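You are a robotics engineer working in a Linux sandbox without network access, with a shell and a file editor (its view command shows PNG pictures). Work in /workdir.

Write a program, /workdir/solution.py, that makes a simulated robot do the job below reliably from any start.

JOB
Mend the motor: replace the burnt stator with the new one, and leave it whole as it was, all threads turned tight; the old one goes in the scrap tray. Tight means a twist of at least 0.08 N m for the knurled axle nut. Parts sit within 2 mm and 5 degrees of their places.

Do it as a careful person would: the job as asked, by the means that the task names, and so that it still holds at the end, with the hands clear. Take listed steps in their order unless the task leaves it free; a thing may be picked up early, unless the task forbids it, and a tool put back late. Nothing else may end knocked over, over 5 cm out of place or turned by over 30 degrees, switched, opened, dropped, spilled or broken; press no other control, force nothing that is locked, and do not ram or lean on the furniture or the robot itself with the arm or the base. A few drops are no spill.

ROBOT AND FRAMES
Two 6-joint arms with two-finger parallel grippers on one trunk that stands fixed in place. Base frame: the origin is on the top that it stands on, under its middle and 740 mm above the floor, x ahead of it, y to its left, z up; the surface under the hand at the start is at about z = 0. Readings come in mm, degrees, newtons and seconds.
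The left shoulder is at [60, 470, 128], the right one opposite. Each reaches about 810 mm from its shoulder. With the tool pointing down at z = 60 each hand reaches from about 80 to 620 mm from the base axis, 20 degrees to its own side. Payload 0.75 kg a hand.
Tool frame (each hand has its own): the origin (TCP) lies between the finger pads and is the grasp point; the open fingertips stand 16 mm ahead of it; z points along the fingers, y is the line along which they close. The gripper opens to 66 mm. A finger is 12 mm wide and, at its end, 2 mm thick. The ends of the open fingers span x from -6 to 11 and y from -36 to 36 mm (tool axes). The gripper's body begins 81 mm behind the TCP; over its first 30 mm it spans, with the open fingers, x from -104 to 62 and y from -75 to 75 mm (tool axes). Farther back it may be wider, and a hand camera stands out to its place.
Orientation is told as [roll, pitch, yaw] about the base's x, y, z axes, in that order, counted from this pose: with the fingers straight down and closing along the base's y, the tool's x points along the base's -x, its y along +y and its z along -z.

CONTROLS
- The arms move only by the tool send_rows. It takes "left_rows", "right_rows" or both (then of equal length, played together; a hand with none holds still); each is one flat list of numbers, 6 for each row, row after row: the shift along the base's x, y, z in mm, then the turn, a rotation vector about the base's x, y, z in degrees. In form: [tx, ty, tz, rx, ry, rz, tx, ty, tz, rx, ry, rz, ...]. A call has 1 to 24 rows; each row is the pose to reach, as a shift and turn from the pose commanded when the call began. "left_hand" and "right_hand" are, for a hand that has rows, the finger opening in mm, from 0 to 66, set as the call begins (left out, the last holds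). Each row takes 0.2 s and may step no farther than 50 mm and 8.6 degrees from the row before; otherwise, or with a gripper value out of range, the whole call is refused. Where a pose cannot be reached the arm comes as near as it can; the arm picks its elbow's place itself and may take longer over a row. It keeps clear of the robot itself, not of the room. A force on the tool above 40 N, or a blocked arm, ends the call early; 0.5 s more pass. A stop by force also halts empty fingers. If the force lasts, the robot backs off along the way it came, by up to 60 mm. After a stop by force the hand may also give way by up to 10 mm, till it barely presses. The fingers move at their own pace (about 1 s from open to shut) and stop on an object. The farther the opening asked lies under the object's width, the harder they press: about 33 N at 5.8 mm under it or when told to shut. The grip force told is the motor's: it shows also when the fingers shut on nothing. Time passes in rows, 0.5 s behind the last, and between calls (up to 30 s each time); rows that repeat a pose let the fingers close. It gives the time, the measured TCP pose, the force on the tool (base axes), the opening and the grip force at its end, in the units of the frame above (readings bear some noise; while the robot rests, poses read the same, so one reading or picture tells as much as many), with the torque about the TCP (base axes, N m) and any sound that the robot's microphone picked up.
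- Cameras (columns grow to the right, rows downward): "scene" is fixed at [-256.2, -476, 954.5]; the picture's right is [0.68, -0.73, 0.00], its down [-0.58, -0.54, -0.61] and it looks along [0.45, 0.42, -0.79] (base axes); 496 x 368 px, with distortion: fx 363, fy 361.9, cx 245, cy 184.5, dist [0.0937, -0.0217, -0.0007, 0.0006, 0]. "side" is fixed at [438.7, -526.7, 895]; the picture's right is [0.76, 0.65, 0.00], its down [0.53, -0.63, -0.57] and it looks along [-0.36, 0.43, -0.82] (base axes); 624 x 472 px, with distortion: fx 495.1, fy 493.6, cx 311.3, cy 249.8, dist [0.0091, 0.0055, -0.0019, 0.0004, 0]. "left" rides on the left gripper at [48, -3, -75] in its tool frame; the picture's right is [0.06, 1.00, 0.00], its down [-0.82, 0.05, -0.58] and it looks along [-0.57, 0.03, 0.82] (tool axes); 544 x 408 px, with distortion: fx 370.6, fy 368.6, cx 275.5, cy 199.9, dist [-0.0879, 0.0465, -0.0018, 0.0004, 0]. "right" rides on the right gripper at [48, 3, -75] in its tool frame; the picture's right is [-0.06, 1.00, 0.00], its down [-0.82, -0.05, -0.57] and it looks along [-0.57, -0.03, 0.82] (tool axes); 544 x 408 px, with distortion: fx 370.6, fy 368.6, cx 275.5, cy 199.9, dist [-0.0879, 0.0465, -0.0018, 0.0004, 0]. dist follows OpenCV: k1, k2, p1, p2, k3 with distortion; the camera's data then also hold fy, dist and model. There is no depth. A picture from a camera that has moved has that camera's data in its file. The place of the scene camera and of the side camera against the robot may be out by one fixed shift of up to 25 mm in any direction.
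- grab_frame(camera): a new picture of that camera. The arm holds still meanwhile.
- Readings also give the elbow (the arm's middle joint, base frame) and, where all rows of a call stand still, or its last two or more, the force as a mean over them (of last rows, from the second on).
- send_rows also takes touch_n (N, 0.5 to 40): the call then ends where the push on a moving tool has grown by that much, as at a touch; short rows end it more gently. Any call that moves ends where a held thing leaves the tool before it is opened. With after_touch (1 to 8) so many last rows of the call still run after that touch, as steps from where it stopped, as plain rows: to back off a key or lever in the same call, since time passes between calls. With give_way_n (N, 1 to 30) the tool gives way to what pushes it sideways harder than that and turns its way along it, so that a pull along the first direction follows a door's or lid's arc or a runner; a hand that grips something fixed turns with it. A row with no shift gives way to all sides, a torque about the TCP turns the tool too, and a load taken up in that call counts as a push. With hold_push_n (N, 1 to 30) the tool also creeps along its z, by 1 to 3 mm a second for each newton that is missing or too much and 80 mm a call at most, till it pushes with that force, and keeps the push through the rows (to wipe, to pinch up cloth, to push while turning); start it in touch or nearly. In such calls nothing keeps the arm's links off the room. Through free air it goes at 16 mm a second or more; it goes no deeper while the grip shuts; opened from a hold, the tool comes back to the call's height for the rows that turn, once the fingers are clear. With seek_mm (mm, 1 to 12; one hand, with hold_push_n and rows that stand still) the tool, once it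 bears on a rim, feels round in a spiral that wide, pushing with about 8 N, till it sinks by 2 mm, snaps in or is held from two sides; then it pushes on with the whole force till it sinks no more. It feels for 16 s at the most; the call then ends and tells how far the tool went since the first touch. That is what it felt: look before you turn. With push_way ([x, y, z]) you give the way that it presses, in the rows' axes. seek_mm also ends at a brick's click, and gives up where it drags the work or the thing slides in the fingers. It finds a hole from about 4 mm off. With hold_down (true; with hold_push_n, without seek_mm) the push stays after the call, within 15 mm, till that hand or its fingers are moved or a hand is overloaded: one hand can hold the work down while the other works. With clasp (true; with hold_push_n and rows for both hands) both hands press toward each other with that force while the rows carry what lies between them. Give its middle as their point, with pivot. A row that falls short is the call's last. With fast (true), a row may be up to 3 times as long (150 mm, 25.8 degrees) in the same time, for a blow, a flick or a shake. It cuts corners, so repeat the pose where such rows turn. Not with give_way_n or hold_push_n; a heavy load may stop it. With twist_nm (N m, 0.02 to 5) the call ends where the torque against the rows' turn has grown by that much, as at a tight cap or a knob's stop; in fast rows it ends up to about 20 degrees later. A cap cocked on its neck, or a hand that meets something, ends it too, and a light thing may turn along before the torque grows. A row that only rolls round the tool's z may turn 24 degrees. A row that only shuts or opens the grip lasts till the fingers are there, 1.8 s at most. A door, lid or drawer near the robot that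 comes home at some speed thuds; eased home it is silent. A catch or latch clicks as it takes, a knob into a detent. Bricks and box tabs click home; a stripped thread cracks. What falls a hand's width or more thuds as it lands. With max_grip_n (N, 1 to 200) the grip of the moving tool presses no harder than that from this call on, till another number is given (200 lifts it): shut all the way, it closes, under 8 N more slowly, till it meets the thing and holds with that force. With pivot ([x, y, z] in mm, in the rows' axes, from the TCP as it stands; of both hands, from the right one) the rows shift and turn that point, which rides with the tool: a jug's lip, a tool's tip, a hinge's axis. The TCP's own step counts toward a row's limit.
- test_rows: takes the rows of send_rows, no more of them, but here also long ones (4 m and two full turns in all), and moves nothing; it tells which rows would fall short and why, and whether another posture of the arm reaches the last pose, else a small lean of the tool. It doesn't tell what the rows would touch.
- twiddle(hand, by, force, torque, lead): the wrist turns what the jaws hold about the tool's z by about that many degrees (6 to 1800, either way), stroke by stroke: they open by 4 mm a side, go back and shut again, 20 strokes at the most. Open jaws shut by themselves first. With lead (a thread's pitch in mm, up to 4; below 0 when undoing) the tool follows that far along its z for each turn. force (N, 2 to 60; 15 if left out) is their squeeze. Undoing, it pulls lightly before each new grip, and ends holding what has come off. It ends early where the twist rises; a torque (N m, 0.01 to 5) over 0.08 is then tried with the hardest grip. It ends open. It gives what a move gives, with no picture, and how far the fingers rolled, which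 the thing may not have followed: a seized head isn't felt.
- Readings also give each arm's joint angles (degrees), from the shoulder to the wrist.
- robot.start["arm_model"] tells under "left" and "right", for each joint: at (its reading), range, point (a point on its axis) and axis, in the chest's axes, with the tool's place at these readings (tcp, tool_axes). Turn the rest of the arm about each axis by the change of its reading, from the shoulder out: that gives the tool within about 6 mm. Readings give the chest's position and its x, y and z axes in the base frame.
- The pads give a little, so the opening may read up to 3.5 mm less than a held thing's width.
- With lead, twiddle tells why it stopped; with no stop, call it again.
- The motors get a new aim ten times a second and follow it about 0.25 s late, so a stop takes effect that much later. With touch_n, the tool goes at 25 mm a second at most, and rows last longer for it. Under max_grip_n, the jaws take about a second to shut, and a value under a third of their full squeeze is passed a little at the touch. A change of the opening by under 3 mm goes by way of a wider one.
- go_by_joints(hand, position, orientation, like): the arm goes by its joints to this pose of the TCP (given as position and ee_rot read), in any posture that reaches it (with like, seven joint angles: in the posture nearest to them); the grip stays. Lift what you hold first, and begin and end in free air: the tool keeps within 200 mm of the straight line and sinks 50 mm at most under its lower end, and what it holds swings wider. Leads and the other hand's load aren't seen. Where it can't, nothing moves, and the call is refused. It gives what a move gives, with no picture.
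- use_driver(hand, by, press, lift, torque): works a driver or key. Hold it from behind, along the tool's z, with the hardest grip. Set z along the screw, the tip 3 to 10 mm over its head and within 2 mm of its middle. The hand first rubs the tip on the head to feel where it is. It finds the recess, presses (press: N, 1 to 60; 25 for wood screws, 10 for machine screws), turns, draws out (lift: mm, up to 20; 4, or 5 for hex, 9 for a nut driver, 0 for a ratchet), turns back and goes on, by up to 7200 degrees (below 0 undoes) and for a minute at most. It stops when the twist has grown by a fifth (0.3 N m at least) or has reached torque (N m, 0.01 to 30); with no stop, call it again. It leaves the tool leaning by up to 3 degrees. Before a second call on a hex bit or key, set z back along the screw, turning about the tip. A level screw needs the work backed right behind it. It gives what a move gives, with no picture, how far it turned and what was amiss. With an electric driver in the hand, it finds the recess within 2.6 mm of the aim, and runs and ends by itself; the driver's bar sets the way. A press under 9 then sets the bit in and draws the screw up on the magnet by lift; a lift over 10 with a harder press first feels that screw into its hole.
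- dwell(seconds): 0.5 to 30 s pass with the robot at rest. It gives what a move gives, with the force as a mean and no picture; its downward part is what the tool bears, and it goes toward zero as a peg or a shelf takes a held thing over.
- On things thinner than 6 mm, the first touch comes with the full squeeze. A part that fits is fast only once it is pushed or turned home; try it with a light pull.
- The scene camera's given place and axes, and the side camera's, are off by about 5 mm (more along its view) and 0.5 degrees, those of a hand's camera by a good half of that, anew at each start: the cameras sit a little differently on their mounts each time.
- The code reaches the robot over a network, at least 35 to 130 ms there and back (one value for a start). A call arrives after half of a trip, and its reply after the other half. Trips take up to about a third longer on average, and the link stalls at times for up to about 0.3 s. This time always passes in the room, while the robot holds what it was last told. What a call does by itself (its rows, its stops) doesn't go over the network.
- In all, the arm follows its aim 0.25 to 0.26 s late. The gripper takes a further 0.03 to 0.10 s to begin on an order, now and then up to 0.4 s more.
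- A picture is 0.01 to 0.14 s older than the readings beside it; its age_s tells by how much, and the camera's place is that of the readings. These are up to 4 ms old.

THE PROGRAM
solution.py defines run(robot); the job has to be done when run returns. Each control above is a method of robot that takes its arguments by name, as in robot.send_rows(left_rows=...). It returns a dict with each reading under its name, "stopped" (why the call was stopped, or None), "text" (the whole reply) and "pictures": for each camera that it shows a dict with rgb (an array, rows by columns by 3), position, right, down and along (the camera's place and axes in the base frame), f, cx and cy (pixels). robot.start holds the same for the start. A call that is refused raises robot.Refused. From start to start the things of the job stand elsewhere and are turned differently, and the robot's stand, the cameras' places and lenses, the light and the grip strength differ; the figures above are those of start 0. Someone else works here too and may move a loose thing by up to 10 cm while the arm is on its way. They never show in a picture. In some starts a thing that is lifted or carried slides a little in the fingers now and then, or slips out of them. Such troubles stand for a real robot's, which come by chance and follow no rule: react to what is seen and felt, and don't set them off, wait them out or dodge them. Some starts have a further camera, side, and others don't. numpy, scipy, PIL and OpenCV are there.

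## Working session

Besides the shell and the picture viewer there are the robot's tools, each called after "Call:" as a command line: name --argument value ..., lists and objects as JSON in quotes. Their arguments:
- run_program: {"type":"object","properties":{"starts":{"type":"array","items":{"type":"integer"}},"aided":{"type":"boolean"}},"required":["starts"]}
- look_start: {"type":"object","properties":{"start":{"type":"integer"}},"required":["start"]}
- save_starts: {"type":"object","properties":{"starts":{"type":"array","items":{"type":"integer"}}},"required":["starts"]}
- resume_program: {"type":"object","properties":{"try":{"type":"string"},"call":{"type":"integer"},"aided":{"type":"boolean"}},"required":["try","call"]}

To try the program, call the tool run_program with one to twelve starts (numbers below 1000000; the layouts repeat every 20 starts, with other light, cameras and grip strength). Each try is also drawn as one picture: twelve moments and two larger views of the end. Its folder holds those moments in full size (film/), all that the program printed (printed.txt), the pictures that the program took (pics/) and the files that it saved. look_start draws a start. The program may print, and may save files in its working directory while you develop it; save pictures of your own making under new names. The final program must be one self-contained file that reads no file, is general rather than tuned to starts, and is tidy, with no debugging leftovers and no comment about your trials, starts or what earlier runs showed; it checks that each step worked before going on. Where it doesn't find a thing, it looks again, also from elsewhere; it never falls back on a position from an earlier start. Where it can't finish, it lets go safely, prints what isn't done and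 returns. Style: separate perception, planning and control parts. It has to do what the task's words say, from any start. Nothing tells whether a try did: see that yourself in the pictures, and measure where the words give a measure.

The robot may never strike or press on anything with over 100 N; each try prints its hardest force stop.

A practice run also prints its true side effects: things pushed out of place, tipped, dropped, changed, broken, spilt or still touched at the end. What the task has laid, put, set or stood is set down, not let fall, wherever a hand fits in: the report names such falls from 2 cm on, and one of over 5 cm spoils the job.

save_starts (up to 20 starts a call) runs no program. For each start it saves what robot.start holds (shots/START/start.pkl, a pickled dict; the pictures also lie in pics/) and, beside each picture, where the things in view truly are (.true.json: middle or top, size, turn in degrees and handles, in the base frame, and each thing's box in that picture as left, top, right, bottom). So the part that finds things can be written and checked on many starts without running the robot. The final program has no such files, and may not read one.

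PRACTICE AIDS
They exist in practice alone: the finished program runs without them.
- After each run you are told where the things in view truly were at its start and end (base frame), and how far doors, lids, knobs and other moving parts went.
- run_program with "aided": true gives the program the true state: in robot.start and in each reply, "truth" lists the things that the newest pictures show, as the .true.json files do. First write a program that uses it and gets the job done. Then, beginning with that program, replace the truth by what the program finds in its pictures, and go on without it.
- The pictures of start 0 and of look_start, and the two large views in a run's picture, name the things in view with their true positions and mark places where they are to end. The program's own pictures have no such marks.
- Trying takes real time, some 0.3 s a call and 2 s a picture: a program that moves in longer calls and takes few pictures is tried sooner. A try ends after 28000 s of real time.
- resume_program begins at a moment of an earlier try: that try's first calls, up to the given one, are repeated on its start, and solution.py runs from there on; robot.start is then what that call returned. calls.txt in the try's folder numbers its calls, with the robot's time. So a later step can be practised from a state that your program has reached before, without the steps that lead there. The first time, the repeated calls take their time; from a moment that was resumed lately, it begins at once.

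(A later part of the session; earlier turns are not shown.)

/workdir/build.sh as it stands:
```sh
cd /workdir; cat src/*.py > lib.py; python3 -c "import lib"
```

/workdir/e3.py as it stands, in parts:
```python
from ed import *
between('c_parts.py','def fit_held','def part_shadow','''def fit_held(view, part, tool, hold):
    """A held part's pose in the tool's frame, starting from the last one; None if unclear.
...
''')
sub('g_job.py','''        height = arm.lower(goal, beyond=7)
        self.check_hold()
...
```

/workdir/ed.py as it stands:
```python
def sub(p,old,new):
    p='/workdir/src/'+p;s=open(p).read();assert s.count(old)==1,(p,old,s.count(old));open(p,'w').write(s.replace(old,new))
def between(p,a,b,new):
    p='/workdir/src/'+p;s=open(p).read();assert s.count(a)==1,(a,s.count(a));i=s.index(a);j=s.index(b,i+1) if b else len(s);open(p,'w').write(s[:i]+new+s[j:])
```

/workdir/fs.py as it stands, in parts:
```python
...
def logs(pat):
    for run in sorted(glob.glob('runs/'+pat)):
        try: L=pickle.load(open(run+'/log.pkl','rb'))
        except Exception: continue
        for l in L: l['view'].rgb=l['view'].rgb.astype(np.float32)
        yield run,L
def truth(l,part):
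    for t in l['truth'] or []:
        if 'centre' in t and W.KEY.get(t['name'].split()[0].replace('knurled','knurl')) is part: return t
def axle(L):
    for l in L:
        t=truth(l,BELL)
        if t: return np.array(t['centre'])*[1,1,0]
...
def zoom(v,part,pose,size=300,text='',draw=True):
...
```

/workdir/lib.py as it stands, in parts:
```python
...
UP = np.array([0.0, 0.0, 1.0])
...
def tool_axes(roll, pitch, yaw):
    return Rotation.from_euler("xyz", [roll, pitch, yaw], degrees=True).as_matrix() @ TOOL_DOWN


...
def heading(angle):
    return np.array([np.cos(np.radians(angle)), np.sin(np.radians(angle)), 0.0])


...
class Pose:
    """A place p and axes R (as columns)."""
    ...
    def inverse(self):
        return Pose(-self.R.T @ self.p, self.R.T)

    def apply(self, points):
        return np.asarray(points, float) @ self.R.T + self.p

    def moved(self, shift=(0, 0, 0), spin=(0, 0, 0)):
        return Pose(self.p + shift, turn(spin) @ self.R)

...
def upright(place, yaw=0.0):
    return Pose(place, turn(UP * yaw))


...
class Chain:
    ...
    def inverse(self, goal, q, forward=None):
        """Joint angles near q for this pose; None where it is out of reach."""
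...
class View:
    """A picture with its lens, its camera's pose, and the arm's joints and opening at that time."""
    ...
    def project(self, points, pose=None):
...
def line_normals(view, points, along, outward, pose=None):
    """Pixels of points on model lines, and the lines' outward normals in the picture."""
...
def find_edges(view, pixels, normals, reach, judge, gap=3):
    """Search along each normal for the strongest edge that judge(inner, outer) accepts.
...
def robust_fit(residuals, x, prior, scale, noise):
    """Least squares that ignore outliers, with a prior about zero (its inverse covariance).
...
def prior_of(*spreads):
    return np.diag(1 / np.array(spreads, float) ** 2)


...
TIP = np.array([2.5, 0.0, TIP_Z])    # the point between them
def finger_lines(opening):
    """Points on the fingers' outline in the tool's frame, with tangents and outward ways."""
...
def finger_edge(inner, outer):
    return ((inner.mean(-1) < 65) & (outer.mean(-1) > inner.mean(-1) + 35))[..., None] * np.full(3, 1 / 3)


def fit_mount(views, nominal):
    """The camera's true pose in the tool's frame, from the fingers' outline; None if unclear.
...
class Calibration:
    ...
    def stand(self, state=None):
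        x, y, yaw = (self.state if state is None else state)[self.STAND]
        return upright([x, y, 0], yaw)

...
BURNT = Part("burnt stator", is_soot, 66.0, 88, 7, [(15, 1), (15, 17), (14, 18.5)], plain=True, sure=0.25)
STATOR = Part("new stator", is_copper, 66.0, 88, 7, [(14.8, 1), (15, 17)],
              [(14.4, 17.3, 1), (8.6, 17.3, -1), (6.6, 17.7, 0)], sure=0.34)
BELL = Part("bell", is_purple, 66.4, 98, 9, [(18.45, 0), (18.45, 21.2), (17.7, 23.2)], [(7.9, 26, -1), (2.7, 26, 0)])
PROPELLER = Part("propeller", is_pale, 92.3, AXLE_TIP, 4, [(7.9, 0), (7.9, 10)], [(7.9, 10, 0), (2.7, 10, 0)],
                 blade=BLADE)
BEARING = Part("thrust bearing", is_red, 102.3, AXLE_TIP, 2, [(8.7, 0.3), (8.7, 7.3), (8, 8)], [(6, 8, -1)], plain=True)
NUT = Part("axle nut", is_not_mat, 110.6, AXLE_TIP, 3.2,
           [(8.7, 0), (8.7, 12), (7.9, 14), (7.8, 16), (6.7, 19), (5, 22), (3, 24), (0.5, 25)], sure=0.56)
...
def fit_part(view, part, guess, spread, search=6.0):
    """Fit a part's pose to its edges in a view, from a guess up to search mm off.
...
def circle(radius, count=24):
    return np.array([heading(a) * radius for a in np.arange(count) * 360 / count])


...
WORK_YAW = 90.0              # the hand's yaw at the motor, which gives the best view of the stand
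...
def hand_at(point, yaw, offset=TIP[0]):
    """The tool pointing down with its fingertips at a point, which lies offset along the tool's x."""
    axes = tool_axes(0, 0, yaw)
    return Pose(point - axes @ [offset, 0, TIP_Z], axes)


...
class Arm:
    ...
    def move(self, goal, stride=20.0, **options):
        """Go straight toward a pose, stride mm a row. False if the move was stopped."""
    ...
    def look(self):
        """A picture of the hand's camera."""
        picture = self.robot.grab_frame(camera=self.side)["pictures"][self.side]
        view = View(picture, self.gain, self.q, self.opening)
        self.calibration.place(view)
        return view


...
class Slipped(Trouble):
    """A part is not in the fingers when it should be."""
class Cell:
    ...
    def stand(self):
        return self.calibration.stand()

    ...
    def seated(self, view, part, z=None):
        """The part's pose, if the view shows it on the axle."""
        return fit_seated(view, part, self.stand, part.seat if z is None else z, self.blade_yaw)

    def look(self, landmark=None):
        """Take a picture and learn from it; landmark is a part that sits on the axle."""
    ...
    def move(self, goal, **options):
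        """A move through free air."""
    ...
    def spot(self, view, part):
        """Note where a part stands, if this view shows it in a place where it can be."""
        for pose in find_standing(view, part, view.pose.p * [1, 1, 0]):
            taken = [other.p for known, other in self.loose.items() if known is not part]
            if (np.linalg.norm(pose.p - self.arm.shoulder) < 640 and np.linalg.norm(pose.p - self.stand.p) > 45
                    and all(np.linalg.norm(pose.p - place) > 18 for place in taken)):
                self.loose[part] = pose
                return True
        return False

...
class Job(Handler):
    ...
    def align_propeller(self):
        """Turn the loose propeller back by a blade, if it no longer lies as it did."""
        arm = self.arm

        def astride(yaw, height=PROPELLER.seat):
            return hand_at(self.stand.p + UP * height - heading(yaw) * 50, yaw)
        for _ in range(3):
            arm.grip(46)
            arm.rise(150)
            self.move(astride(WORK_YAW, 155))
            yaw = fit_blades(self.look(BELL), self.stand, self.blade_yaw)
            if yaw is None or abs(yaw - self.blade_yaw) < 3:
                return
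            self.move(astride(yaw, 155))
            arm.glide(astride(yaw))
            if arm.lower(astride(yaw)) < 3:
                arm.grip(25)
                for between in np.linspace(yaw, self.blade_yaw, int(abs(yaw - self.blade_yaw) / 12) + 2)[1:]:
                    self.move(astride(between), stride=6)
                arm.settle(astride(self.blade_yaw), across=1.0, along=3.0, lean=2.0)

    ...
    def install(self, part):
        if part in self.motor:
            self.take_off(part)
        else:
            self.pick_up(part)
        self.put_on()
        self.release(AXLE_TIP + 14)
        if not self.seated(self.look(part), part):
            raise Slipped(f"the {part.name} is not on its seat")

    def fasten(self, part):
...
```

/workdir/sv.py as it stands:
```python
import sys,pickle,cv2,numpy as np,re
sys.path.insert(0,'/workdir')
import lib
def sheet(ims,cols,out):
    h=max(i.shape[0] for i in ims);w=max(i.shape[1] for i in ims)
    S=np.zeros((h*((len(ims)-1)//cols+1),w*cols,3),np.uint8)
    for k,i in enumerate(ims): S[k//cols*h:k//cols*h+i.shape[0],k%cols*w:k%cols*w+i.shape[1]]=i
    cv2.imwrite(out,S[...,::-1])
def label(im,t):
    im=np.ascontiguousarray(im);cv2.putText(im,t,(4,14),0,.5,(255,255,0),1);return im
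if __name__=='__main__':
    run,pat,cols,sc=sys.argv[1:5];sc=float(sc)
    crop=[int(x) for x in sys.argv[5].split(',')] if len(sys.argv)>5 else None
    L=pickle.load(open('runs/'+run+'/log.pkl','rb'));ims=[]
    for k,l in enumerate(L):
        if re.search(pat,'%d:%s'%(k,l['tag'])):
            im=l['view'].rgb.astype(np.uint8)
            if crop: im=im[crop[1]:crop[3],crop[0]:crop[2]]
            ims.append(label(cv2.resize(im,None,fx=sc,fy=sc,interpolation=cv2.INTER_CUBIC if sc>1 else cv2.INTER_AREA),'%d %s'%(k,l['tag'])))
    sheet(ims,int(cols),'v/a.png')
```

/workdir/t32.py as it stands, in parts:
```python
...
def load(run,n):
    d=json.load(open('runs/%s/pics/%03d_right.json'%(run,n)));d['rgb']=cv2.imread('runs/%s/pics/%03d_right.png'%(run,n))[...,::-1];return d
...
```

Call:
run_program --starts '[84,85,86,87,88,89,90,91,92,93,94,98]' --aided true

```text
start 84: the program ran to its end; ended at 542 s after 416 calls; force stops 0; side effects: none; picture: runs/029_start84/film.png
truly, at the start (base frame, mm): new stator middle [197.0, -104.0, 10.0], turned 152.0 degrees; purple motor bell middle [158.0, 30.0, 80.0], turned -90.0 degrees; long white propeller middle [158.0, 30.0, 98.0], turned -90.0 degrees; red thrust bearing middle [158.0, 30.0, 107.0], turned -90.0 degrees; knurled axle nut middle [158.0, 30.0, 124.0], turned -90.0 degrees; scrap tray top [179.0, -254.0, 4.0], turned -80.0 degrees; duct tape middle [533.0, 460.0, 24.0], turned -60.0 degrees; ruler middle [563.0, -380.0, 2.0], turned -84.0 degrees; scrap tray middle [179.0, -254.0, 12.0], turned -80.0 degrees; leaflet middle [387.0, 87.0, 133.0], turned -96.0 degrees
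truly, at the end (base frame, mm): new stator middle [158.0, 30.0, 76.0], turned -133.0 degrees; purple motor bell middle [131.0, -135.0, 13.0], turned -120.0 degrees; long white propeller middle [295.0, -272.0, 5.0], turned -90.0 degrees; red thrust bearing middle [65.0, -189.0, 4.0], turned -60.0 degrees; knurled axle nut middle [74.0, -262.0, 12.0], turned -15.0 degrees; burnt stator middle [180.0, -249.0, 14.0], turned -135.0 degrees; scrap tray top [179.0, -254.0, 4.0], turned -80.0 degrees; duct tape middle [533.0, 460.0, 24.0], turned -60.0 degrees; scrap tray middle [179.0, -254.0, 12.0], turned -80.0 degrees; ruler middle [563.0, -380.0, 2.0], turned -84.0 degrees; leaflet middle [387.0, 87.0, 133.0], turned -96.0 degrees
the new stator is not on its seat; looking for it
stopped: the new stator was not made out
not done: fit the new stator; put the motor together; tighten the axle nut
nut {'centre': [74.0, -262.0, 12.0], 'yaw': -15.0, 'tilt': 0}
END n416 t542 pics 75 cpu 23

start 85: the program ran to its end; ended at 691 s after 559 calls; force stops 0; side effects: none; picture: runs/029_start85/film.png
truly, at the start (base frame, mm): new stator middle [40.0, -192.0, 10.0], turned -11.0 degrees; purple motor bell middle [158.0, 30.0, 80.0], turned -90.0 degrees; long white propeller middle [158.0, 30.0, 98.0], turned -90.0 degrees; red thrust bearing middle [158.0, 30.0, 107.0], turned -90.0 degrees; knurled axle nut middle [158.0, 30.0, 124.0], turned -90.0 degrees; scrap tray top [188.0, -180.0, 4.0], turned -15.0 degrees; duct tape middle [533.0, 460.0, 24.0], turned -60.0 degrees; scrap tray middle [188.0, -180.0, 12.0], turned -15.0 degrees
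truly, at the end (base frame, mm): new stator middle [158.0, 30.0, 76.0], turned -11.0 degrees; purple motor bell middle [158.0, 30.0, 80.0], turned -90.0 degrees; long white propeller middle [158.0, 30.0, 98.0], turned -90.0 degrees; red thrust bearing middle [158.0, 30.0, 107.0], turned -90.0 degrees; knurled axle nut middle [158.0, 30.0, 124.0], turned -13.0 degrees; burnt stator middle [189.0, -181.0, 14.0], turned -90.0 degrees; scrap tray top [189.0, -178.0, 4.0], turned -15.0 degrees; scrap tray middle [189.0, -178.0, 12.0], turned -15.0 degrees; leaflet middle [474.0, 34.0, 133.0], turned -83.0 degrees; duct tape middle [533.0, 460.0, 24.0], turned -60.0 degrees
twist on the axle nut: 0.17 N m
nut {'centre': [158.0, 30.0, 124.0], 'yaw': -13.0, 'tilt': 0}
END n559 t691 pics 76 cpu 25

start 86: the program ran to its end; ended at 711 s after 574 calls; force stops 0; side effects: none; picture: runs/029_start86/film.png
truly, at the start (base frame, mm): new stator middle [171.0, -188.0, 10.0], turned 124.0 degrees; purple motor bell middle [158.0, -20.0, 80.0], turned -90.0 degrees; long white propeller middle [158.0, -20.0, 98.0], turned -90.0 degrees; knurled axle nut middle [158.0, -20.0, 124.0], turned -90.0 degrees; scrap tray top [183.0, -320.0, 4.0], turned -92.0 degrees; duct tape middle [533.0, 410.0, 24.0], turned -60.0 degrees; scrap tray middle [183.0, -320.0, 12.0], turned -92.0 degrees; ruler middle [563.0, -430.0, 2.0], turned -84.0 degrees; leaflet middle [395.0, -4.0, 133.0], turned -87.0 degrees
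truly, at the end (base frame, mm): new stator middle [158.0, -20.0, 76.0], turned -169.0 degrees; purple motor bell middle [158.0, -20.0, 80.0], turned 180.0 degrees; long white propeller middle [158.0, -20.0, 98.0], turned -90.0 degrees; red thrust bearing middle [158.0, -20.0, 107.0], turned -68.0 degrees; knurled axle nut middle [158.0, -20.0, 124.0], turned -32.0 degrees; duct tape middle [533.0, 410.0, 24.0], turned -60.0 degrees; leaflet middle [395.0, -4.0, 133.0], turned -87.0 degrees; scrap tray middle [183.0, -320.0, 12.0], turned -92.0 degrees
twist on the axle nut: 0.13 N m
nut {'centre': [158.0, -20.0, 124.0], 'yaw': -32.0, 'tilt': 0}
END n574 t711 pics 80 cpu 26

start 87: the program ran to its end; ended at 713 s after 567 calls; force stops 0; side effects: none; picture: runs/029_start87/film.png
truly, at the start (base frame, mm): new stator middle [173.0, -133.0, 10.0], turned -32.0 degrees; purple motor bell middle [158.0, -20.0, 80.0], turned -90.0 degrees; long white propeller middle [158.0, -20.0, 98.0], turned -90.0 degrees; red thrust bearing middle [158.0, -20.0, 107.0], turned -90.0 degrees; knurled axle nut middle [158.0, -20.0, 124.0], turned -90.0 degrees; burnt stator middle [158.0, -20.0, 76.0], turned -90.0 degrees; scrap tray top [145.0, -246.0, 4.0], turned -44.0 degrees; scrap tray middle [145.0, -246.0, 12.0], turned -44.0 degrees; duct tape middle [533.0, 410.0, 24.0], turned -60.0 degrees; leaflet middle [385.0, -28.0, 133.0], turned -83.0 degrees; ruler middle [563.0, -430.0, 2.0], turned -84.0 degrees
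truly, at the end (base frame, mm): new stator middle [158.0, -20.0, 76.0], turned 103.0 degrees; purple motor bell middle [158.0, -20.0, 80.0], turned -90.0 degrees; long white propeller middle [158.0, -20.0, 98.0], turned -86.0 degrees; red thrust bearing middle [158.0, -20.0, 107.0], turned -90.0 degrees; knurled axle nut middle [158.0, -20.0, 124.0], turned -14.0 degrees; burnt stator middle [146.0, -248.0, 14.0], turned -90.0 degrees; scrap tray top [146.0, -246.0, 4.0], turned -44.0 degrees; scrap tray middle [146.0, -246.0, 12.0], turned -44.0 degrees; leaflet middle [385.0, -28.0, 133.0], turned -83.0 degrees; duct tape middle [533.0, 410.0, 24.0], turned -60.0 degrees
twist on the axle nut: 0.16 N m
nut {'centre': [158.0, -20.0, 124.0], 'yaw': -14.0, 'tilt': 0}
END n567 t713 pics 76 cpu 25

start 88: the program ran to its end; ended at 826 s after 639 calls; force stops 0; side effects: none; picture: runs/029_start88/film.png
truly, at the start (base frame, mm): new stator middle [127.0, -93.0, 10.0], turned -7.0 degrees; purple motor bell middle [158.0, 30.0, 80.0], turned -90.0 degrees; long white propeller middle [158.0, 30.0, 98.0], turned -90.0 degrees; red thrust bearing middle [158.0, 30.0, 107.0], turned -90.0 degrees; knurled axle nut middle [158.0, 30.0, 124.0], turned -90.0 degrees; scrap tray top [144.0, -330.0, 4.0], turned -68.0 degrees; duct tape middle [533.0, 460.0, 24.0], turned -60.0 degrees; ruler middle [563.0, -380.0, 2.0], turned -84.0 degrees; scrap tray middle [144.0, -330.0, 12.0], turned -68.0 degrees
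truly, at the end (base frame, mm): new stator middle [158.0, 30.0, 76.0], turned 142.0 degrees; purple motor bell middle [158.0, 30.0, 80.0], turned -90.0 degrees; long white propeller middle [158.0, 30.0, 98.0], turned -90.0 degrees; red thrust bearing middle [158.0, 30.0, 107.0], turned -90.0 degrees; knurled axle nut middle [158.0, 30.0, 124.0], turned -18.0 degrees; burnt stator middle [142.0, -331.0, 14.0], turned -120.0 degrees; scrap tray top [144.0, -329.0, 4.0], turned -68.0 degrees; leaflet middle [388.0, 44.0, 133.0], turned -103.0 degrees; duct tape middle [533.0, 460.0, 24.0], turned -60.0 degrees; scrap tray middle [144.0, -329.0, 12.0], turned -68.0 degrees
twist on the axle nut: 0.02 N m
twist on the axle nut: 0.02 N m
twist on the axle nut: 0.03 N m
twist on the axle nut: 0.17 N m
nut {'centre': [158.0, 30.0, 124.0], 'yaw': -18.0, 'tilt': 0}
END n639 t826 pics 80 cpu 26

start 89: the program ran to its end; ended at 720 s after 583 calls; force stops 0; side effects: none; picture: runs/029_start89/film.png
truly, at the start (base frame, mm): new stator middle [219.0, -99.0, 10.0], turned 89.0 degrees; purple motor bell middle [158.0, 30.0, 80.0], turned -90.0 degrees; long white propeller middle [158.0, 30.0, 98.0], turned -90.0 degrees; red thrust bearing middle [158.0, 30.0, 107.0], turned -90.0 degrees; knurled axle nut middle [158.0, 30.0, 124.0], turned -90.0 degrees; scrap tray top [132.0, -189.0, 4.0], turned -177.0 degrees; duct tape middle [533.0, 460.0, 24.0], turned -60.0 degrees; leaflet middle [377.0, -69.0, 133.0], turned -81.0 degrees; ruler middle [563.0, -380.0, 2.0], turned -84.0 degrees; scrap tray middle [132.0, -189.0, 12.0], turned -177.0 degrees
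truly, at the end (base frame, mm): new stator middle [158.0, 30.0, 76.0], turned 60.0 degrees; purple motor bell middle [158.0, 30.0, 80.0], turned -1.0 degrees; long white propeller middle [158.0, 30.0, 98.0], turned -90.0 degrees; red thrust bearing middle [158.0, 30.0, 107.0], turned -90.0 degrees; knurled axle nut middle [158.0, 30.0, 124.0], turned -54.0 degrees; burnt stator middle [131.0, -192.0, 14.0], turned -91.0 degrees; scrap tray top [132.0, -189.0, 4.0], turned -177.0 degrees; leaflet middle [377.0, -69.0, 133.0], turned -81.0 degrees; scrap tray middle [132.0, -189.0, 12.0], turned -177.0 degrees; duct tape middle [533.0, 460.0, 24.0], turned -60.0 degrees
twist on the axle nut: 0.16 N m
nut {'centre': [158.0, 30.0, 124.0], 'yaw': -54.0, 'tilt': 0}
END n583 t720 pics 79 cpu 25

start 90: the program ran to its end; ended at 744 s after 620 calls; force stops 0; side effects: none; picture: runs/029_start90/film.png
truly, at the start (base frame, mm): new stator middle [277.0, 11.0, 10.0], turned 103.0 degrees; purple motor bell middle [158.0, 30.0, 80.0], turned -90.0 degrees; long white propeller middle [158.0, 30.0, 98.0], turned -90.0 degrees; red thrust bearing middle [158.0, 30.0, 107.0], turned -90.0 degrees; knurled axle nut middle [158.0, 30.0, 124.0], turned -90.0 degrees; burnt stator middle [158.0, 30.0, 76.0], turned -90.0 degrees; scrap tray top [195.0, -176.0, 4.0], turned -98.0 degrees; leaflet middle [430.0, 83.0, 133.0], turned -91.0 degrees; scrap tray middle [195.0, -176.0, 12.0], turned -98.0 degrees; ruler middle [563.0, -380.0, 2.0], turned -84.0 degrees
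truly, at the end (base frame, mm): new stator middle [158.0, 30.0, 76.0], turned 103.0 degrees; purple motor bell middle [158.0, 30.0, 80.0], turned -58.0 degrees; long white propeller middle [158.0, 30.0, 98.0], turned -90.0 degrees; red thrust bearing middle [158.0, 30.0, 107.0], turned -90.0 degrees; knurled axle nut middle [158.0, 30.0, 124.0], turned -14.0 degrees; burnt stator middle [195.0, -173.0, 14.0], turned -45.0 degrees; scrap tray top [195.0, -175.0, 4.0], turned -98.0 degrees; scrap tray middle [195.0, -175.0, 12.0], turned -98.0 degrees; leaflet middle [430.0, 83.0, 133.0], turned -91.0 degrees; duct tape middle [533.0, 460.0, 24.0], turned -60.0 degrees
the bell is not in the fingers; looking for it
twist on the axle nut: 0.00 N m
twist on the axle nut: 0.15 N m
nut {'centre': [158.0, 30.0, 124.0], 'yaw': -14.0, 'tilt': 0}
END n620 t744 pics 81 cpu 26

start 91: the program ran to its end; ended at 719 s after 550 calls; force stops 0; side effects: none; picture: runs/029_start91/film.png
truly, at the start (base frame, mm): new stator middle [195.0, -160.0, 10.0], turned -29.0 degrees; purple motor bell middle [108.0, -20.0, 80.0], turned -90.0 degrees; long white propeller middle [108.0, -20.0, 98.0], turned -90.0 degrees; red thrust bearing middle [108.0, -20.0, 107.0], turned -90.0 degrees; knurled axle nut middle [108.0, -20.0, 124.0], turned -90.0 degrees; scrap tray top [73.0, -202.0, 4.0], turned 26.0 degrees; duct tape middle [483.0, 410.0, 24.0], turned -60.0 degrees; ruler middle [513.0, -430.0, 2.0], turned -84.0 degrees; leaflet middle [416.0, -23.0, 133.0], turned -82.0 degrees; scrap tray middle [73.0, -202.0, 12.0], turned 26.0 degrees
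truly, at the end (base frame, mm): new stator middle [108.0, -20.0, 76.0], turned -14.0 degrees; purple motor bell middle [108.0, -20.0, 80.0], turned -90.0 degrees; long white propeller middle [108.0, -20.0, 98.0], turned -90.0 degrees; red thrust bearing middle [108.0, -20.0, 107.0], turned -105.0 degrees; knurled axle nut middle [108.0, -20.0, 124.0], turned -13.0 degrees; burnt stator middle [72.0, -200.0, 14.0], turned -90.0 degrees; scrap tray top [73.0, -202.0, 4.0], turned 26.0 degrees; scrap tray middle [73.0, -202.0, 12.0], turned 26.0 degrees; leaflet middle [416.0, -23.0, 133.0], turned -82.0 degrees; duct tape middle [483.0, 410.0, 24.0], turned -60.0 degrees
twist on the axle nut: 0.16 N m
nut {'centre': [108.0, -20.0, 124.0], 'yaw': -13.0, 'tilt': 0}
END n550 t718 pics 76 cpu 24

start 92: the program ran to its end; ended at 41 s after 35 calls; force stops 0; side effects: none; picture: runs/029_start92/film.png
truly, at the start (base frame, mm): new stator middle [87.0, -179.0, 10.0], turned 132.0 degrees; purple motor bell middle [158.0, 30.0, 80.0], turned -90.0 degrees; long white propeller middle [158.0, 30.0, 98.0], turned -90.0 degrees; knurled axle nut middle [158.0, 30.0, 124.0], turned -90.0 degrees; scrap tray top [223.0, -194.0, 4.0], turned 72.0 degrees; scrap tray middle [223.0, -194.0, 12.0], turned 72.0 degrees; duct tape middle [533.0, 460.0, 24.0], turned -60.0 degrees; leaflet middle [408.0, 115.0, 133.0], turned -92.0 degrees; ruler middle [563.0, -380.0, 2.0], turned -84.0 degrees
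truly, at the end (base frame, mm): new stator middle [87.0, -179.0, 10.0], turned 132.0 degrees; purple motor bell middle [158.0, 30.0, 80.0], turned -90.0 degrees; long white propeller middle [158.0, 30.0, 98.0], turned -90.0 degrees; red thrust bearing middle [158.0, 30.0, 107.0], turned -90.0 degrees; knurled axle nut middle [158.0, 30.0, 124.0], turned -90.0 degrees; scrap tray top [223.0, -194.0, 4.0], turned 72.0 degrees; scrap tray middle [223.0, -194.0, 12.0], turned 72.0 degrees; duct tape middle [533.0, 460.0, 24.0], turned -60.0 degrees; ruler middle [563.0, -380.0, 2.0], turned -84.0 degrees; leaflet middle [408.0, 115.0, 133.0], turned -92.0 degrees
stopped: the fingers were not seen
not done: take the motor apart; scrap the burnt stator; fit the new stator; put the motor together; tighten the axle nut
nut {'centre': [158.0, 30.0, 124.0], 'yaw': -90.0, 'tilt': 0}
END n35 t41 pics 11 cpu 3

start 93: the program ran to its end; ended at 770 s after 612 calls; force stops 0; side effects: none; picture: runs/029_start93/film.png
truly, at the start (base frame, mm): new stator middle [113.0, -200.0, 10.0], turned -174.0 degrees; purple motor bell middle [158.0, 30.0, 80.0], turned -90.0 degrees; long white propeller middle [158.0, 30.0, 98.0], turned -90.0 degrees; red thrust bearing middle [158.0, 30.0, 107.0], turned -90.0 degrees; knurled axle nut middle [158.0, 30.0, 124.0], turned -90.0 degrees; scrap tray top [225.0, -221.0, 4.0], turned 174.0 degrees; scrap tray middle [225.0, -221.0, 12.0], turned 174.0 degrees; duct tape middle [533.0, 460.0, 24.0], turned -60.0 degrees
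truly, at the end (base frame, mm): new stator middle [158.0, 30.0, 76.0], turned -173.0 degrees; purple motor bell middle [158.0, 30.0, 80.0], turned -90.0 degrees; long white propeller middle [158.0, 30.0, 98.0], turned -90.0 degrees; red thrust bearing middle [158.0, 30.0, 107.0], turned -78.0 degrees; knurled axle nut middle [158.0, 30.0, 124.0], turned -31.0 degrees; burnt stator middle [224.0, -222.0, 14.0], turned -90.0 degrees; scrap tray top [225.0, -221.0, 4.0], turned 174.0 degrees; scrap tray middle [225.0, -221.0, 12.0], turned 174.0 degrees; leaflet middle [445.0, 67.0, 133.0], turned -85.0 degrees; duct tape middle [533.0, 460.0, 24.0], turned -60.0 degrees
  ! 153 227 take_off/draw_up/rise/move thrust stopped in row 8 (right hand): the held thing left the tool; the commanded pose is now the measured one
the thrust bearing is not in the fingers; looking for it
twist on the axle nut: 0.01 N m
twist on the axle nut: 0.10 N m
nut {'centre': [158.0, 30.0, 124.0], 'yaw': -31.0, 'tilt': 0}
END n612 t770 pics 79 cpu 25

start 94: the program ran to its end; ended at 790 s after 628 calls; force stops 0; side effects: none; picture: runs/029_start94/film.png
truly, at the start (base frame, mm): new stator middle [197.0, -117.0, 10.0], turned -111.0 degrees; purple motor bell middle [158.0, 30.0, 80.0], turned -90.0 degrees; long white propeller middle [158.0, 30.0, 98.0], turned -90.0 degrees; red thrust bearing middle [158.0, 30.0, 107.0], turned -90.0 degrees; knurled axle nut middle [158.0, 30.0, 124.0], turned -90.0 degrees; scrap tray top [140.0, -248.0, 4.0], turned -94.0 degrees; duct tape middle [533.0, 460.0, 24.0], turned -60.0 degrees; scrap tray middle [140.0, -248.0, 12.0], turned -94.0 degrees; ruler middle [563.0, -380.0, 2.0], turned -84.0 degrees
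truly, at the end (base frame, mm): new stator middle [158.0, 30.0, 76.0], turned -111.0 degrees; purple motor bell middle [158.0, 30.0, 80.0], turned 14.0 degrees; long white propeller middle [158.0, 30.0, 98.0], turned -90.0 degrees; red thrust bearing middle [158.0, 30.0, 107.0], turned -89.0 degrees; knurled axle nut middle [158.0, 30.0, 124.0], turned -49.0 degrees; burnt stator middle [142.0, -248.0, 14.0], turned -45.0 degrees; scrap tray top [140.0, -247.0, 4.0], turned -94.0 degrees; leaflet middle [419.0, 30.0, 133.0], turned -102.0 degrees; scrap tray middle [140.0, -247.0, 12.0], turned -94.0 degrees; duct tape middle [533.0, 460.0, 24.0], turned -60.0 degrees
twist on the axle nut: 0.01 N m
twist on the axle nut: 0.01 N m
twist on the axle nut: 0.02 N m
twist on the axle nut: 0.14 N m
nut {'centre': [158.0, 30.0, 124.0], 'yaw': -49.0, 'tilt': 0}
END n628 t790 pics 76 cpu 25

start 98: the program ran to its end; ended at 827 s after 640 calls; force stops 0; side effects: none; picture: runs/029_start98/film.png
truly, at the start (base frame, mm): new stator middle [0.0, -155.0, 10.0], turned 130.0 degrees; purple motor bell middle [158.0, 30.0, 80.0], turned -90.0 degrees; long white propeller middle [158.0, 30.0, 98.0], turned -90.0 degrees; red thrust bearing middle [158.0, 30.0, 107.0], turned -90.0 degrees; knurled axle nut middle [158.0, 30.0, 124.0], turned -90.0 degrees; burnt stator middle [158.0, 30.0, 76.0], turned -90.0 degrees; scrap tray top [149.0, -175.0, 4.0], turned 103.0 degrees; duct tape middle [533.0, 460.0, 24.0], turned -60.0 degrees; scrap tray middle [149.0, -175.0, 12.0], turned 103.0 degrees; ruler middle [563.0, -380.0, 2.0], turned -84.0 degrees
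truly, at the end (base frame, mm): new stator middle [158.0, 30.0, 76.0], turned -141.0 degrees; purple motor bell middle [158.0, 30.0, 80.0], turned -90.0 degrees; long white propeller middle [158.0, 30.0, 98.0], turned -90.0 degrees; red thrust bearing middle [158.0, 30.0, 107.0], turned -45.0 degrees; knurled axle nut middle [158.0, 30.0, 124.0], turned -33.0 degrees; burnt stator middle [151.0, -171.0, 14.0], turned 19.0 degrees; scrap tray top [149.0, -174.0, 4.0], turned 103.0 degrees; scrap tray middle [149.0, -174.0, 12.0], turned 103.0 degrees; leaflet middle [368.0, 66.0, 133.0], turned -95.0 degrees; duct tape middle [533.0, 460.0, 24.0], turned -60.0 degrees
twist on the axle nut: 0.10 N m
nut {'centre': [158.0, 30.0, 124.0], 'yaw': -33.0, 'tilt': 0}
END n640 t827 pics 87 cpu 29
```

```bash
cd /workdir && python3 sv.py 029_start92 '^[0-5]:' 3 0.8 && cp v/a.png v/b.png && python3 - <<'EOF'
from fs import *
np.set_printoptions(linewidth=200,suppress=True,precision=1)
for run,L in logs('029_start84'):
    ims=[]
    for k,l in enumerate(L):
        if k>=44 and k<60: print(k,l['tag'],l['held'])
    for k,l in enumerate(L):
        if k>=44 and 'stand' in l and ('install' in l['tag'] or l['tag'].split()[1] in('look','recover/look','look/look')):
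            v=l['view'];p,s,c=fit_part(v,STATOR,upright(l['stand'].p+UP*66),[3,3,0,0,0,0],4);print(k,l['tag'],p.p-l['stand'].p,round(s,2),c)
            ims+=[zoom(v,STATOR,p,320,l['tag']),zoom(v,STATOR,p,320,l['tag'],False)]
    sheet(ims,4,'v/a.png')
EOF
```

```text
44 283 put_on/look new stator
45 285 put_on/look new stator
46 302 look None
47 308 recover/search/sweep None
48 312 recover/search/sweep None
49 316 recover/search/sweep None
50 320 pick_up/approach/look None
51 324 pick_up/approach/search/sweep None
52 328 pick_up/approach/search/sweep None
53 332 pick_up/approach/search/sweep None
54 336 pick_up/approach/look None
55 340 pick_up/approach/search/sweep None
56 344 pick_up/approach/search/sweep None
57 348 pick_up/approach/search/sweep None
58 352 pick_up/approach/look None
59 356 pick_up/approach/search/sweep None
46 302 look [-0.   0.1 66. ] 0.34 97
```

View /workdir/v/b.png

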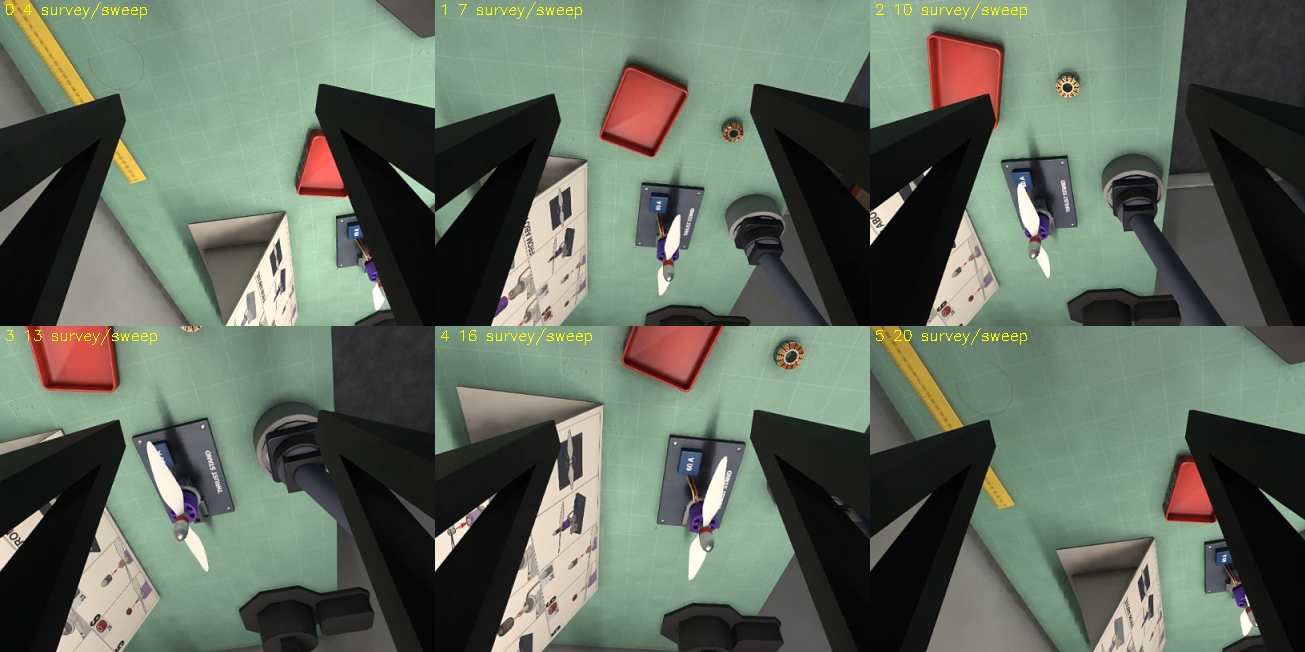

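View /workdir/v/a.png

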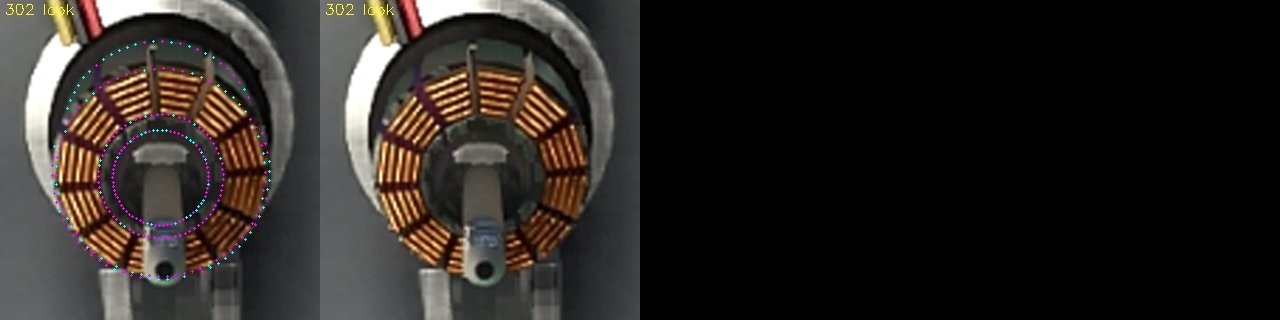

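```bash
cd /workdir && cat > t38.py <<'EOF'
from fs import *
import lib,json
np.set_printoptions(linewidth=200,suppress=True,precision=2)
def nominal(run):
    c=pickle.load(open(run+'/calls.pkl','rb'));r=[x for x in c if x['name']=='grab_frame'][0];n=r['n'];r=c[n-2]['reply']
    f=sorted(glob.glob(run+'/pics/*_right.json'),key=lambda f:int(f.split('/')[-1].split('_')[0]))
    d=json.load(open([x for x in f if not x.split('/')[-1].startswith('000')][0]));d['rgb']=np.zeros((4,4,3))
    return Pose(r['right_position'],tool_axes(*r['right_ee_rot'])).inverse()@View(d).pose
if __name__=='__main__':
  D=[]
  for run,L in logs('02[4-9]*'):
    V=[l['view'] for l in L if 'survey/sweep' in l['tag']][:5]
    if len(V)<5: continue
    for v in V: v.rgb=v.rgb.astype(np.uint8)
    D.append((run[5:],V,nominal(run)))
  pickle.dump(D,open('mount.pkl','wb'));print(len(D))
EOF
python3 t38.py && cat > t39.py <<'EOF'
from fs import *
import lib
np.set_printoptions(linewidth=200,suppress=True,precision=1)
D=pickle.load(open('mount.pkl','rb'));rec=[]
of=lib.robust_fit
def rf(*a):
    r=of(*a);rec.append(r);return r
lib.robust_fit=rf
for run,V,nom in D:
    for v in V: v.rgb=v.rgb.astype(np.float32)
    m=lib.fit_mount(V,nom);x,_,r=rec[-1];n=(np.abs(r)<.8).sum()
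    print(run[-2:],n,end='; ')
    if n<68:
        print('\n',run,nom.p,x,len(r),n,(np.abs(r)<1.5).sum())
        if m is None:
            v=copy.copy(V[0]);v.rgb=np.percentile([o.rgb for o in V],70,axis=0);lines=finger_lines(np.mean([o.opening for o in V]));print([o.opening for o in V])
            im=cv2.resize(np.clip(v.rgb*1.3,0,255).astype(np.uint8)[70:290,60:500],None,fx=3,fy=3,interpolation=cv2.INTER_CUBIC)
            for u in v.project(lines[0],nom.moved(x)): cv2.circle(im,tuple(np.round((u-[60,70]+.5)*3-.5).astype(int)),1,(255,0,255),-1)
            sheet([im],1,'v/a.png')
EOF
python3 t39.py
```

```text
45
40 88; 41 88; 42 88; 43 88; 44 78; 45 88; 44 80; 46 69; 47 88; 48 86; 49 68; 51 88; 52 76; 53 86; 54 88; 55 88; 56 65; 
 025_start56 [ 48.5   2.  -74. ] [ 3.2 -1.7 -3.3] 88 65 88
60 88; 61 74; 62 82; 63 88; 64 87; 65 87; 66 88; 67 71; 68 88; 69 88; 70 72; 76 72; 74 72; 78 86; 81 88; 82 88; 84 87; 85 63; 
 029_start85 [ 47.2   4.2 -74.9] [ 0.6 -0.6  1.1] 88 63 72
86 87; 87 65; 
 029_start87 [ 47.    2.  -75.2] [ 0.2  1.7 -2. ] 88 65 88
88 86; 89 79; 90 88; 91 64; 
 029_start91 [ 46.7   2.2 -75.2] [-2.6  1.9  5.4] 88 64 72
92 59; 
 029_start92 [ 48.1   2.8 -74.8] [-4.7  0.9 -1.6] 88 59 60
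[65.7, 65.7, 65.7, 65.7, 65.7]
93 88; 94 87; 98 73; 
```

View /workdir/v/a.png

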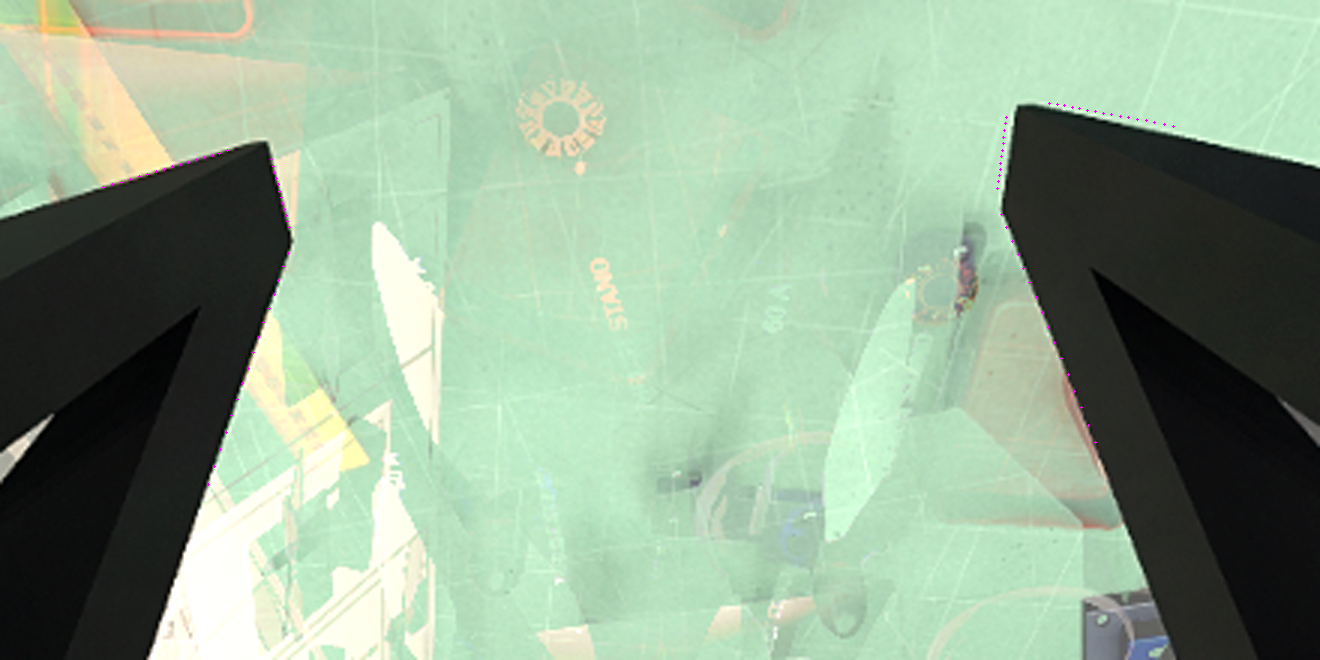

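```bash
cd /workdir && cat > e.py <<'EOF'
from ed import *
between('b_view.py','    x = shifts[np.argmax(finger_edge','def finger_shadow','''    score = finger_edge(inner, outer).sum((1, 2)) - 0.1 * np.linalg.norm(shifts, axis=1)
    x = np.r_[shifts[score.argmax()], 0]

    def mount(step):
        """Shifted, and rolled about the line of sight."""
        return nominal.moved(step[:3], step[3] * nominal.R[:, 2])

    for reach in (8, 5, 3, 3):
        pixels, normals = line_normals(view, *lines, pose=mount(x))
        found, edges = find_edges(view, pixels, normals, reach, finger_edge, gap=4)

        def residuals(step):
            return ((view.project(lines[0], mount(step)) - edges) * normals).sum(1)[found]
        x, _, r = robust_fit(residuals, x, prior_of(5, 5, 5, 0.4), max(reach / 2.5, 0.6), 0.5)
    return mount(x) if np.count_nonzero(np.abs(r) < 1.0) >= 48 else None


''')
EOF
python3 e.py && sh build.sh && cat > t39.py <<'EOF'
from fs import *
import lib
np.set_printoptions(linewidth=200,suppress=True,precision=2)
D=pickle.load(open('mount.pkl','rb'));rec=[];R=[]
of=lib.robust_fit
def rf(*a):
    r=of(*a);rec.append(r);return r
lib.robust_fit=rf
for run,V,nom in D:
    for v in V: v.rgb=v.rgb.astype(np.float32)
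    m=lib.fit_mount(V,nom);x,_,r=rec[-1];n=(np.abs(r)<.8).sum();R.append([*x,n,r.std()])
R=np.array(R);print(R.mean(0),R.std(0),R.min(0),R.max(0),sep='\n')
EOF
python3 t39.py; cat > t40.py <<'EOF'
from fs import *
np.set_printoptions(linewidth=200,suppress=True,precision=2)
st=collections.defaultdict(list)
for run,L in logs('02[4-9]*'):
    ax=axle(L)
    for k,l in enumerate(L):
        if 'stand' not in l or l['held']: continue
        tip=l['tool'].apply(TIP)
        if np.linalg.norm((tip-l['stand'].p)[:2])>12 or not 125<tip[2]<145: continue
        v=l['view'];on=[p for p in (BURNT,STATOR,BELL,PROPELLER,BEARING,NUT) if truth(l,p) and truth(l,p)['centre'][2]>60]
        if not on: continue
        top=on[-1]
        nxt={BURNT:[BELL,STATOR],STATOR:[BELL],BELL:[PROPELLER],PROPELLER:[BEARING],BEARING:[NUT],NUT:[]}[top]
        for p in [top]+nxt:
            pose,s,c=fit_part(v,p,upright(l['stand'].p+UP*p.seat,l['stand'].yaw),[3,3,0,0,0,10*(p is PROPELLER)],4)
            st[p.name,p is top].append(s)
for k in sorted(st): print(k,len(st[k]),np.percentile(st[k],[0,3,10,50,90,100]))
EOF
python3 t40.py
```

```text
[-0.47  0.05 -0.51  0.04 87.6   0.2 ]
[2.56 2.01 2.8  0.24 1.39 0.05]
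[-5.54 -4.76 -6.36 -0.57 79.    0.13]
[ 4.14  3.79  5.46  0.47 88.    0.32]
('axle nut', False) 73 [0.35 0.38 0.4  0.47 0.54 0.65]
('axle nut', True) 58 [0.44 0.47 0.5  0.81 0.9  0.94]
('bell', False) 80 [0.2  0.21 0.24 0.28 0.32 0.38]
('bell', True) 73 [0.53 0.56 0.58 0.66 0.73 0.77]
('burnt stator', True) 42 [0.31 0.31 0.36 0.42 0.44 0.47]
('new stator', False) 42 [0.17 0.2  0.26 0.31 0.34 0.35]
('new stator', True) 38 [0.34 0.37 0.4  0.47 0.57 0.67]
('propeller', False) 73 [0.29 0.29 0.31 0.36 0.41 0.46]
('propeller', True) 74 [0.61 0.77 0.82 0.87 0.9  0.92]
('thrust bearing', False) 74 [0.   0.   0.   0.   0.   0.08]
('thrust bearing', True) 73 [0.8  0.82 0.84 0.89 0.92 0.94]
```

```bash
cd /workdir && cat > e.py <<'EOF'
from ed import *
sub('c_parts.py','(6.6, 17.7, 0)], sure=0.34)','(6.6, 17.7, 0)], sure=0.29)')
sub('g_job.py','''            if (np.linalg.norm(pose.p - self.arm.shoulder) < 640 and np.linalg.norm(pose.p - self.stand.p) > 45
                    and all(np.linalg.norm(pose.p - place) > 18 for place in taken)):
''','''            sight = pose.p + (view.pose.p - pose.p) * np.linspace(0, 135, 10)[:, None] / view.pose.p[2]
            if (np.linalg.norm(pose.p - self.arm.shoulder) < 640
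                    and np.linalg.norm((sight - self.stand.p)[:, :2], axis=1).min() > 30    # not the motor itself
                    and all(np.linalg.norm(pose.p - place) > 18 for place in taken)):
''')
sub('g_job.py','''        if not self.seated(self.look(part), part):
            raise Slipped(f"the {part.name} is not on its seat")
''','''        for yaw in (135, 45, WORK_YAW):
            if self.seated(self.look(part), part):
                return
            self.move(hand_at(self.stand.p + UP * 145 - heading(yaw) * 15, yaw))
        raise Slipped(f"the {part.name} is not on its seat")
''')
sub('g_job.py','abs(yaw - self.blade_yaw) < 3:','abs(yaw - self.blade_yaw) < 2.5:')
EOF
python3 e.py && sh build.sh && cp lib.py bak/lib_06.py && for s in 88 90 98; do echo == $s; grep -v "lower rest" runs/029_start$s/steps.txt | cut -c1-48 | tr '\n' ';' ; echo; done; grep -h "lower rest" runs/029*/steps.txt | awk '{print $3}' | sort -n | awk '$1>2.5||$1<-3.5' | tr '\n' ' '
```

```text
== 88
survey  n37 t48;unscrew  n119 t190 hold [-0.   0.1 17.9] lean 2.;park  n134 t207;take_off thrust bearing n147 t223 hold [ 2.9  0.;park  n163 t240;take_off propeller n178 t259 hold [ 0.9 -0.  19.;park  n194 t277;take_off bell n209 t298 hold [ 2.9  0.  24.9] le;park  n226 t318;take_off burnt stator n241 t339 hold [ 1.4 -0.1 ;scrap  n258 t362;pick_up new stator n274 t383 hold [ 4.9  0.1 20.;put_on  n296 t408 hold [ 5.3  0.1 19.7] lean 0.8;pick_up bell n316 t432 hold [ 1.8  0.  26.4] lea;put_on  n345 t461 hold [ 1.9  0.  26.5] lean 0.2;pick_up propeller n365 t486 hold [ 1.  -0.  20.6;put_on  n398 t517 hold [ 1.  -0.  20.8] lean 0.6;pick_up thrust bearing n417 t539 hold [ 2.3  0. ;put_on  n439 t561 hold [ 2.4 -0.  17.1] lean 1.0;search axle nut n456 t581;pick_up axle nut n470 t596 hold [ 1.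   0.1 18.8];put_on  n481 t608 hold [ 1.2  0.1 18.4] lean 1.8;screw_on  n635 t820;
== 90
survey  n37 t48;unscrew  n121 t188 hold [ 1.  -0.1 19.3] lean 1.;park  n142 t209;take_off thrust bearing n156 t223 hold [ 3.5 -0.;park  n173 t240;take_off propeller n187 t257 hold [ 2.3 -0.  20.;park  n202 t273;take_off bell n217 t292 hold [ 2.8  0.  24.9] le;park  n233 t310;take_off burnt stator n246 t328 hold [ 1.8 -0.1 ;scrap  n263 t346;pick_up new stator n279 t363 hold [ 1.1  0.  23.;put_on  n299 t380 hold [ 3.2  0.  22.3] lean 0.8;pick_up bell n318 t402 hold [ 2.9 -0.2 36.9] lea;recover bell n346 t428;take_off bell n359 t442 hold [ 2.  -0.1 25.6] le;put_on  n381 t459 hold [ 2.1 -0.1 25.6] lean 0.6;pick_up propeller n399 t480 hold [ 1.8  0.  21.6;put_on  n420 t498 hold [ 2.  -0.1 21.9] lean 0.6;pick_up thrust bearing n438 t518 hold [ 2.6 -0.1;put_on  n461 t538 hold [ 2.7 -0.1 19.9] lean 0.8;pick_up axle nut n479 t556 hold [ 1.7 -0.  19.6];put_on  n496 t572 hold [ 1.9  0.  19.4] lean 2.6;screw_on  n616 t738;
== 98
survey  n36 t46;unscrew  n120 t186 hold [ 1.9 -0.1 21.3] lean 2.;park  n140 t207;take_off thrust bearing n154 t225 hold [ 3.1  0.;park  n171 t244;take_off propeller n188 t265 hold [ 3.1 -0.  21.;park  n204 t282;take_off bell n218 t302 hold [ 2.7 -0.1 25.1] le;park  n237 t325;take_off burnt stator n252 t347 hold [ 2.4 -0.1 ;scrap  n268 t366;pick_up new stator n286 t391 hold [ 3.3  0.1 22.;put_on  n309 t414 hold [ 3.7  0.  21.6] lean 0.5;pick_up bell n329 t440 hold [ 1.7  0.  25.1] lea;put_on  n362 t471 hold [ 1.8  0.  25.1] lean 0.7;pick_up propeller n382 t495 hold [ 0.  -0.2 21.5;put_on  n412 t523 hold [-0.2 -0.2 22. ] lean 0.1;search thrust bearing n431 t547;search thrust bearing n442 t560;search thrust bearing n459 t581;pick_up thrust bearing n475 t599 hold [ 2.5 -0. ;put_on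  n496 t619 hold [ 2.5 -0.  18.5] lean 0.9;pick_up axle nut n516 t642 hold [ 0.1  0.  19.6];put_on  n532 t660 hold [ 0.2  0.  19.5] lean 2.7;screw_on  n636 t821;
-5.1 -4.5 -3.7 
```

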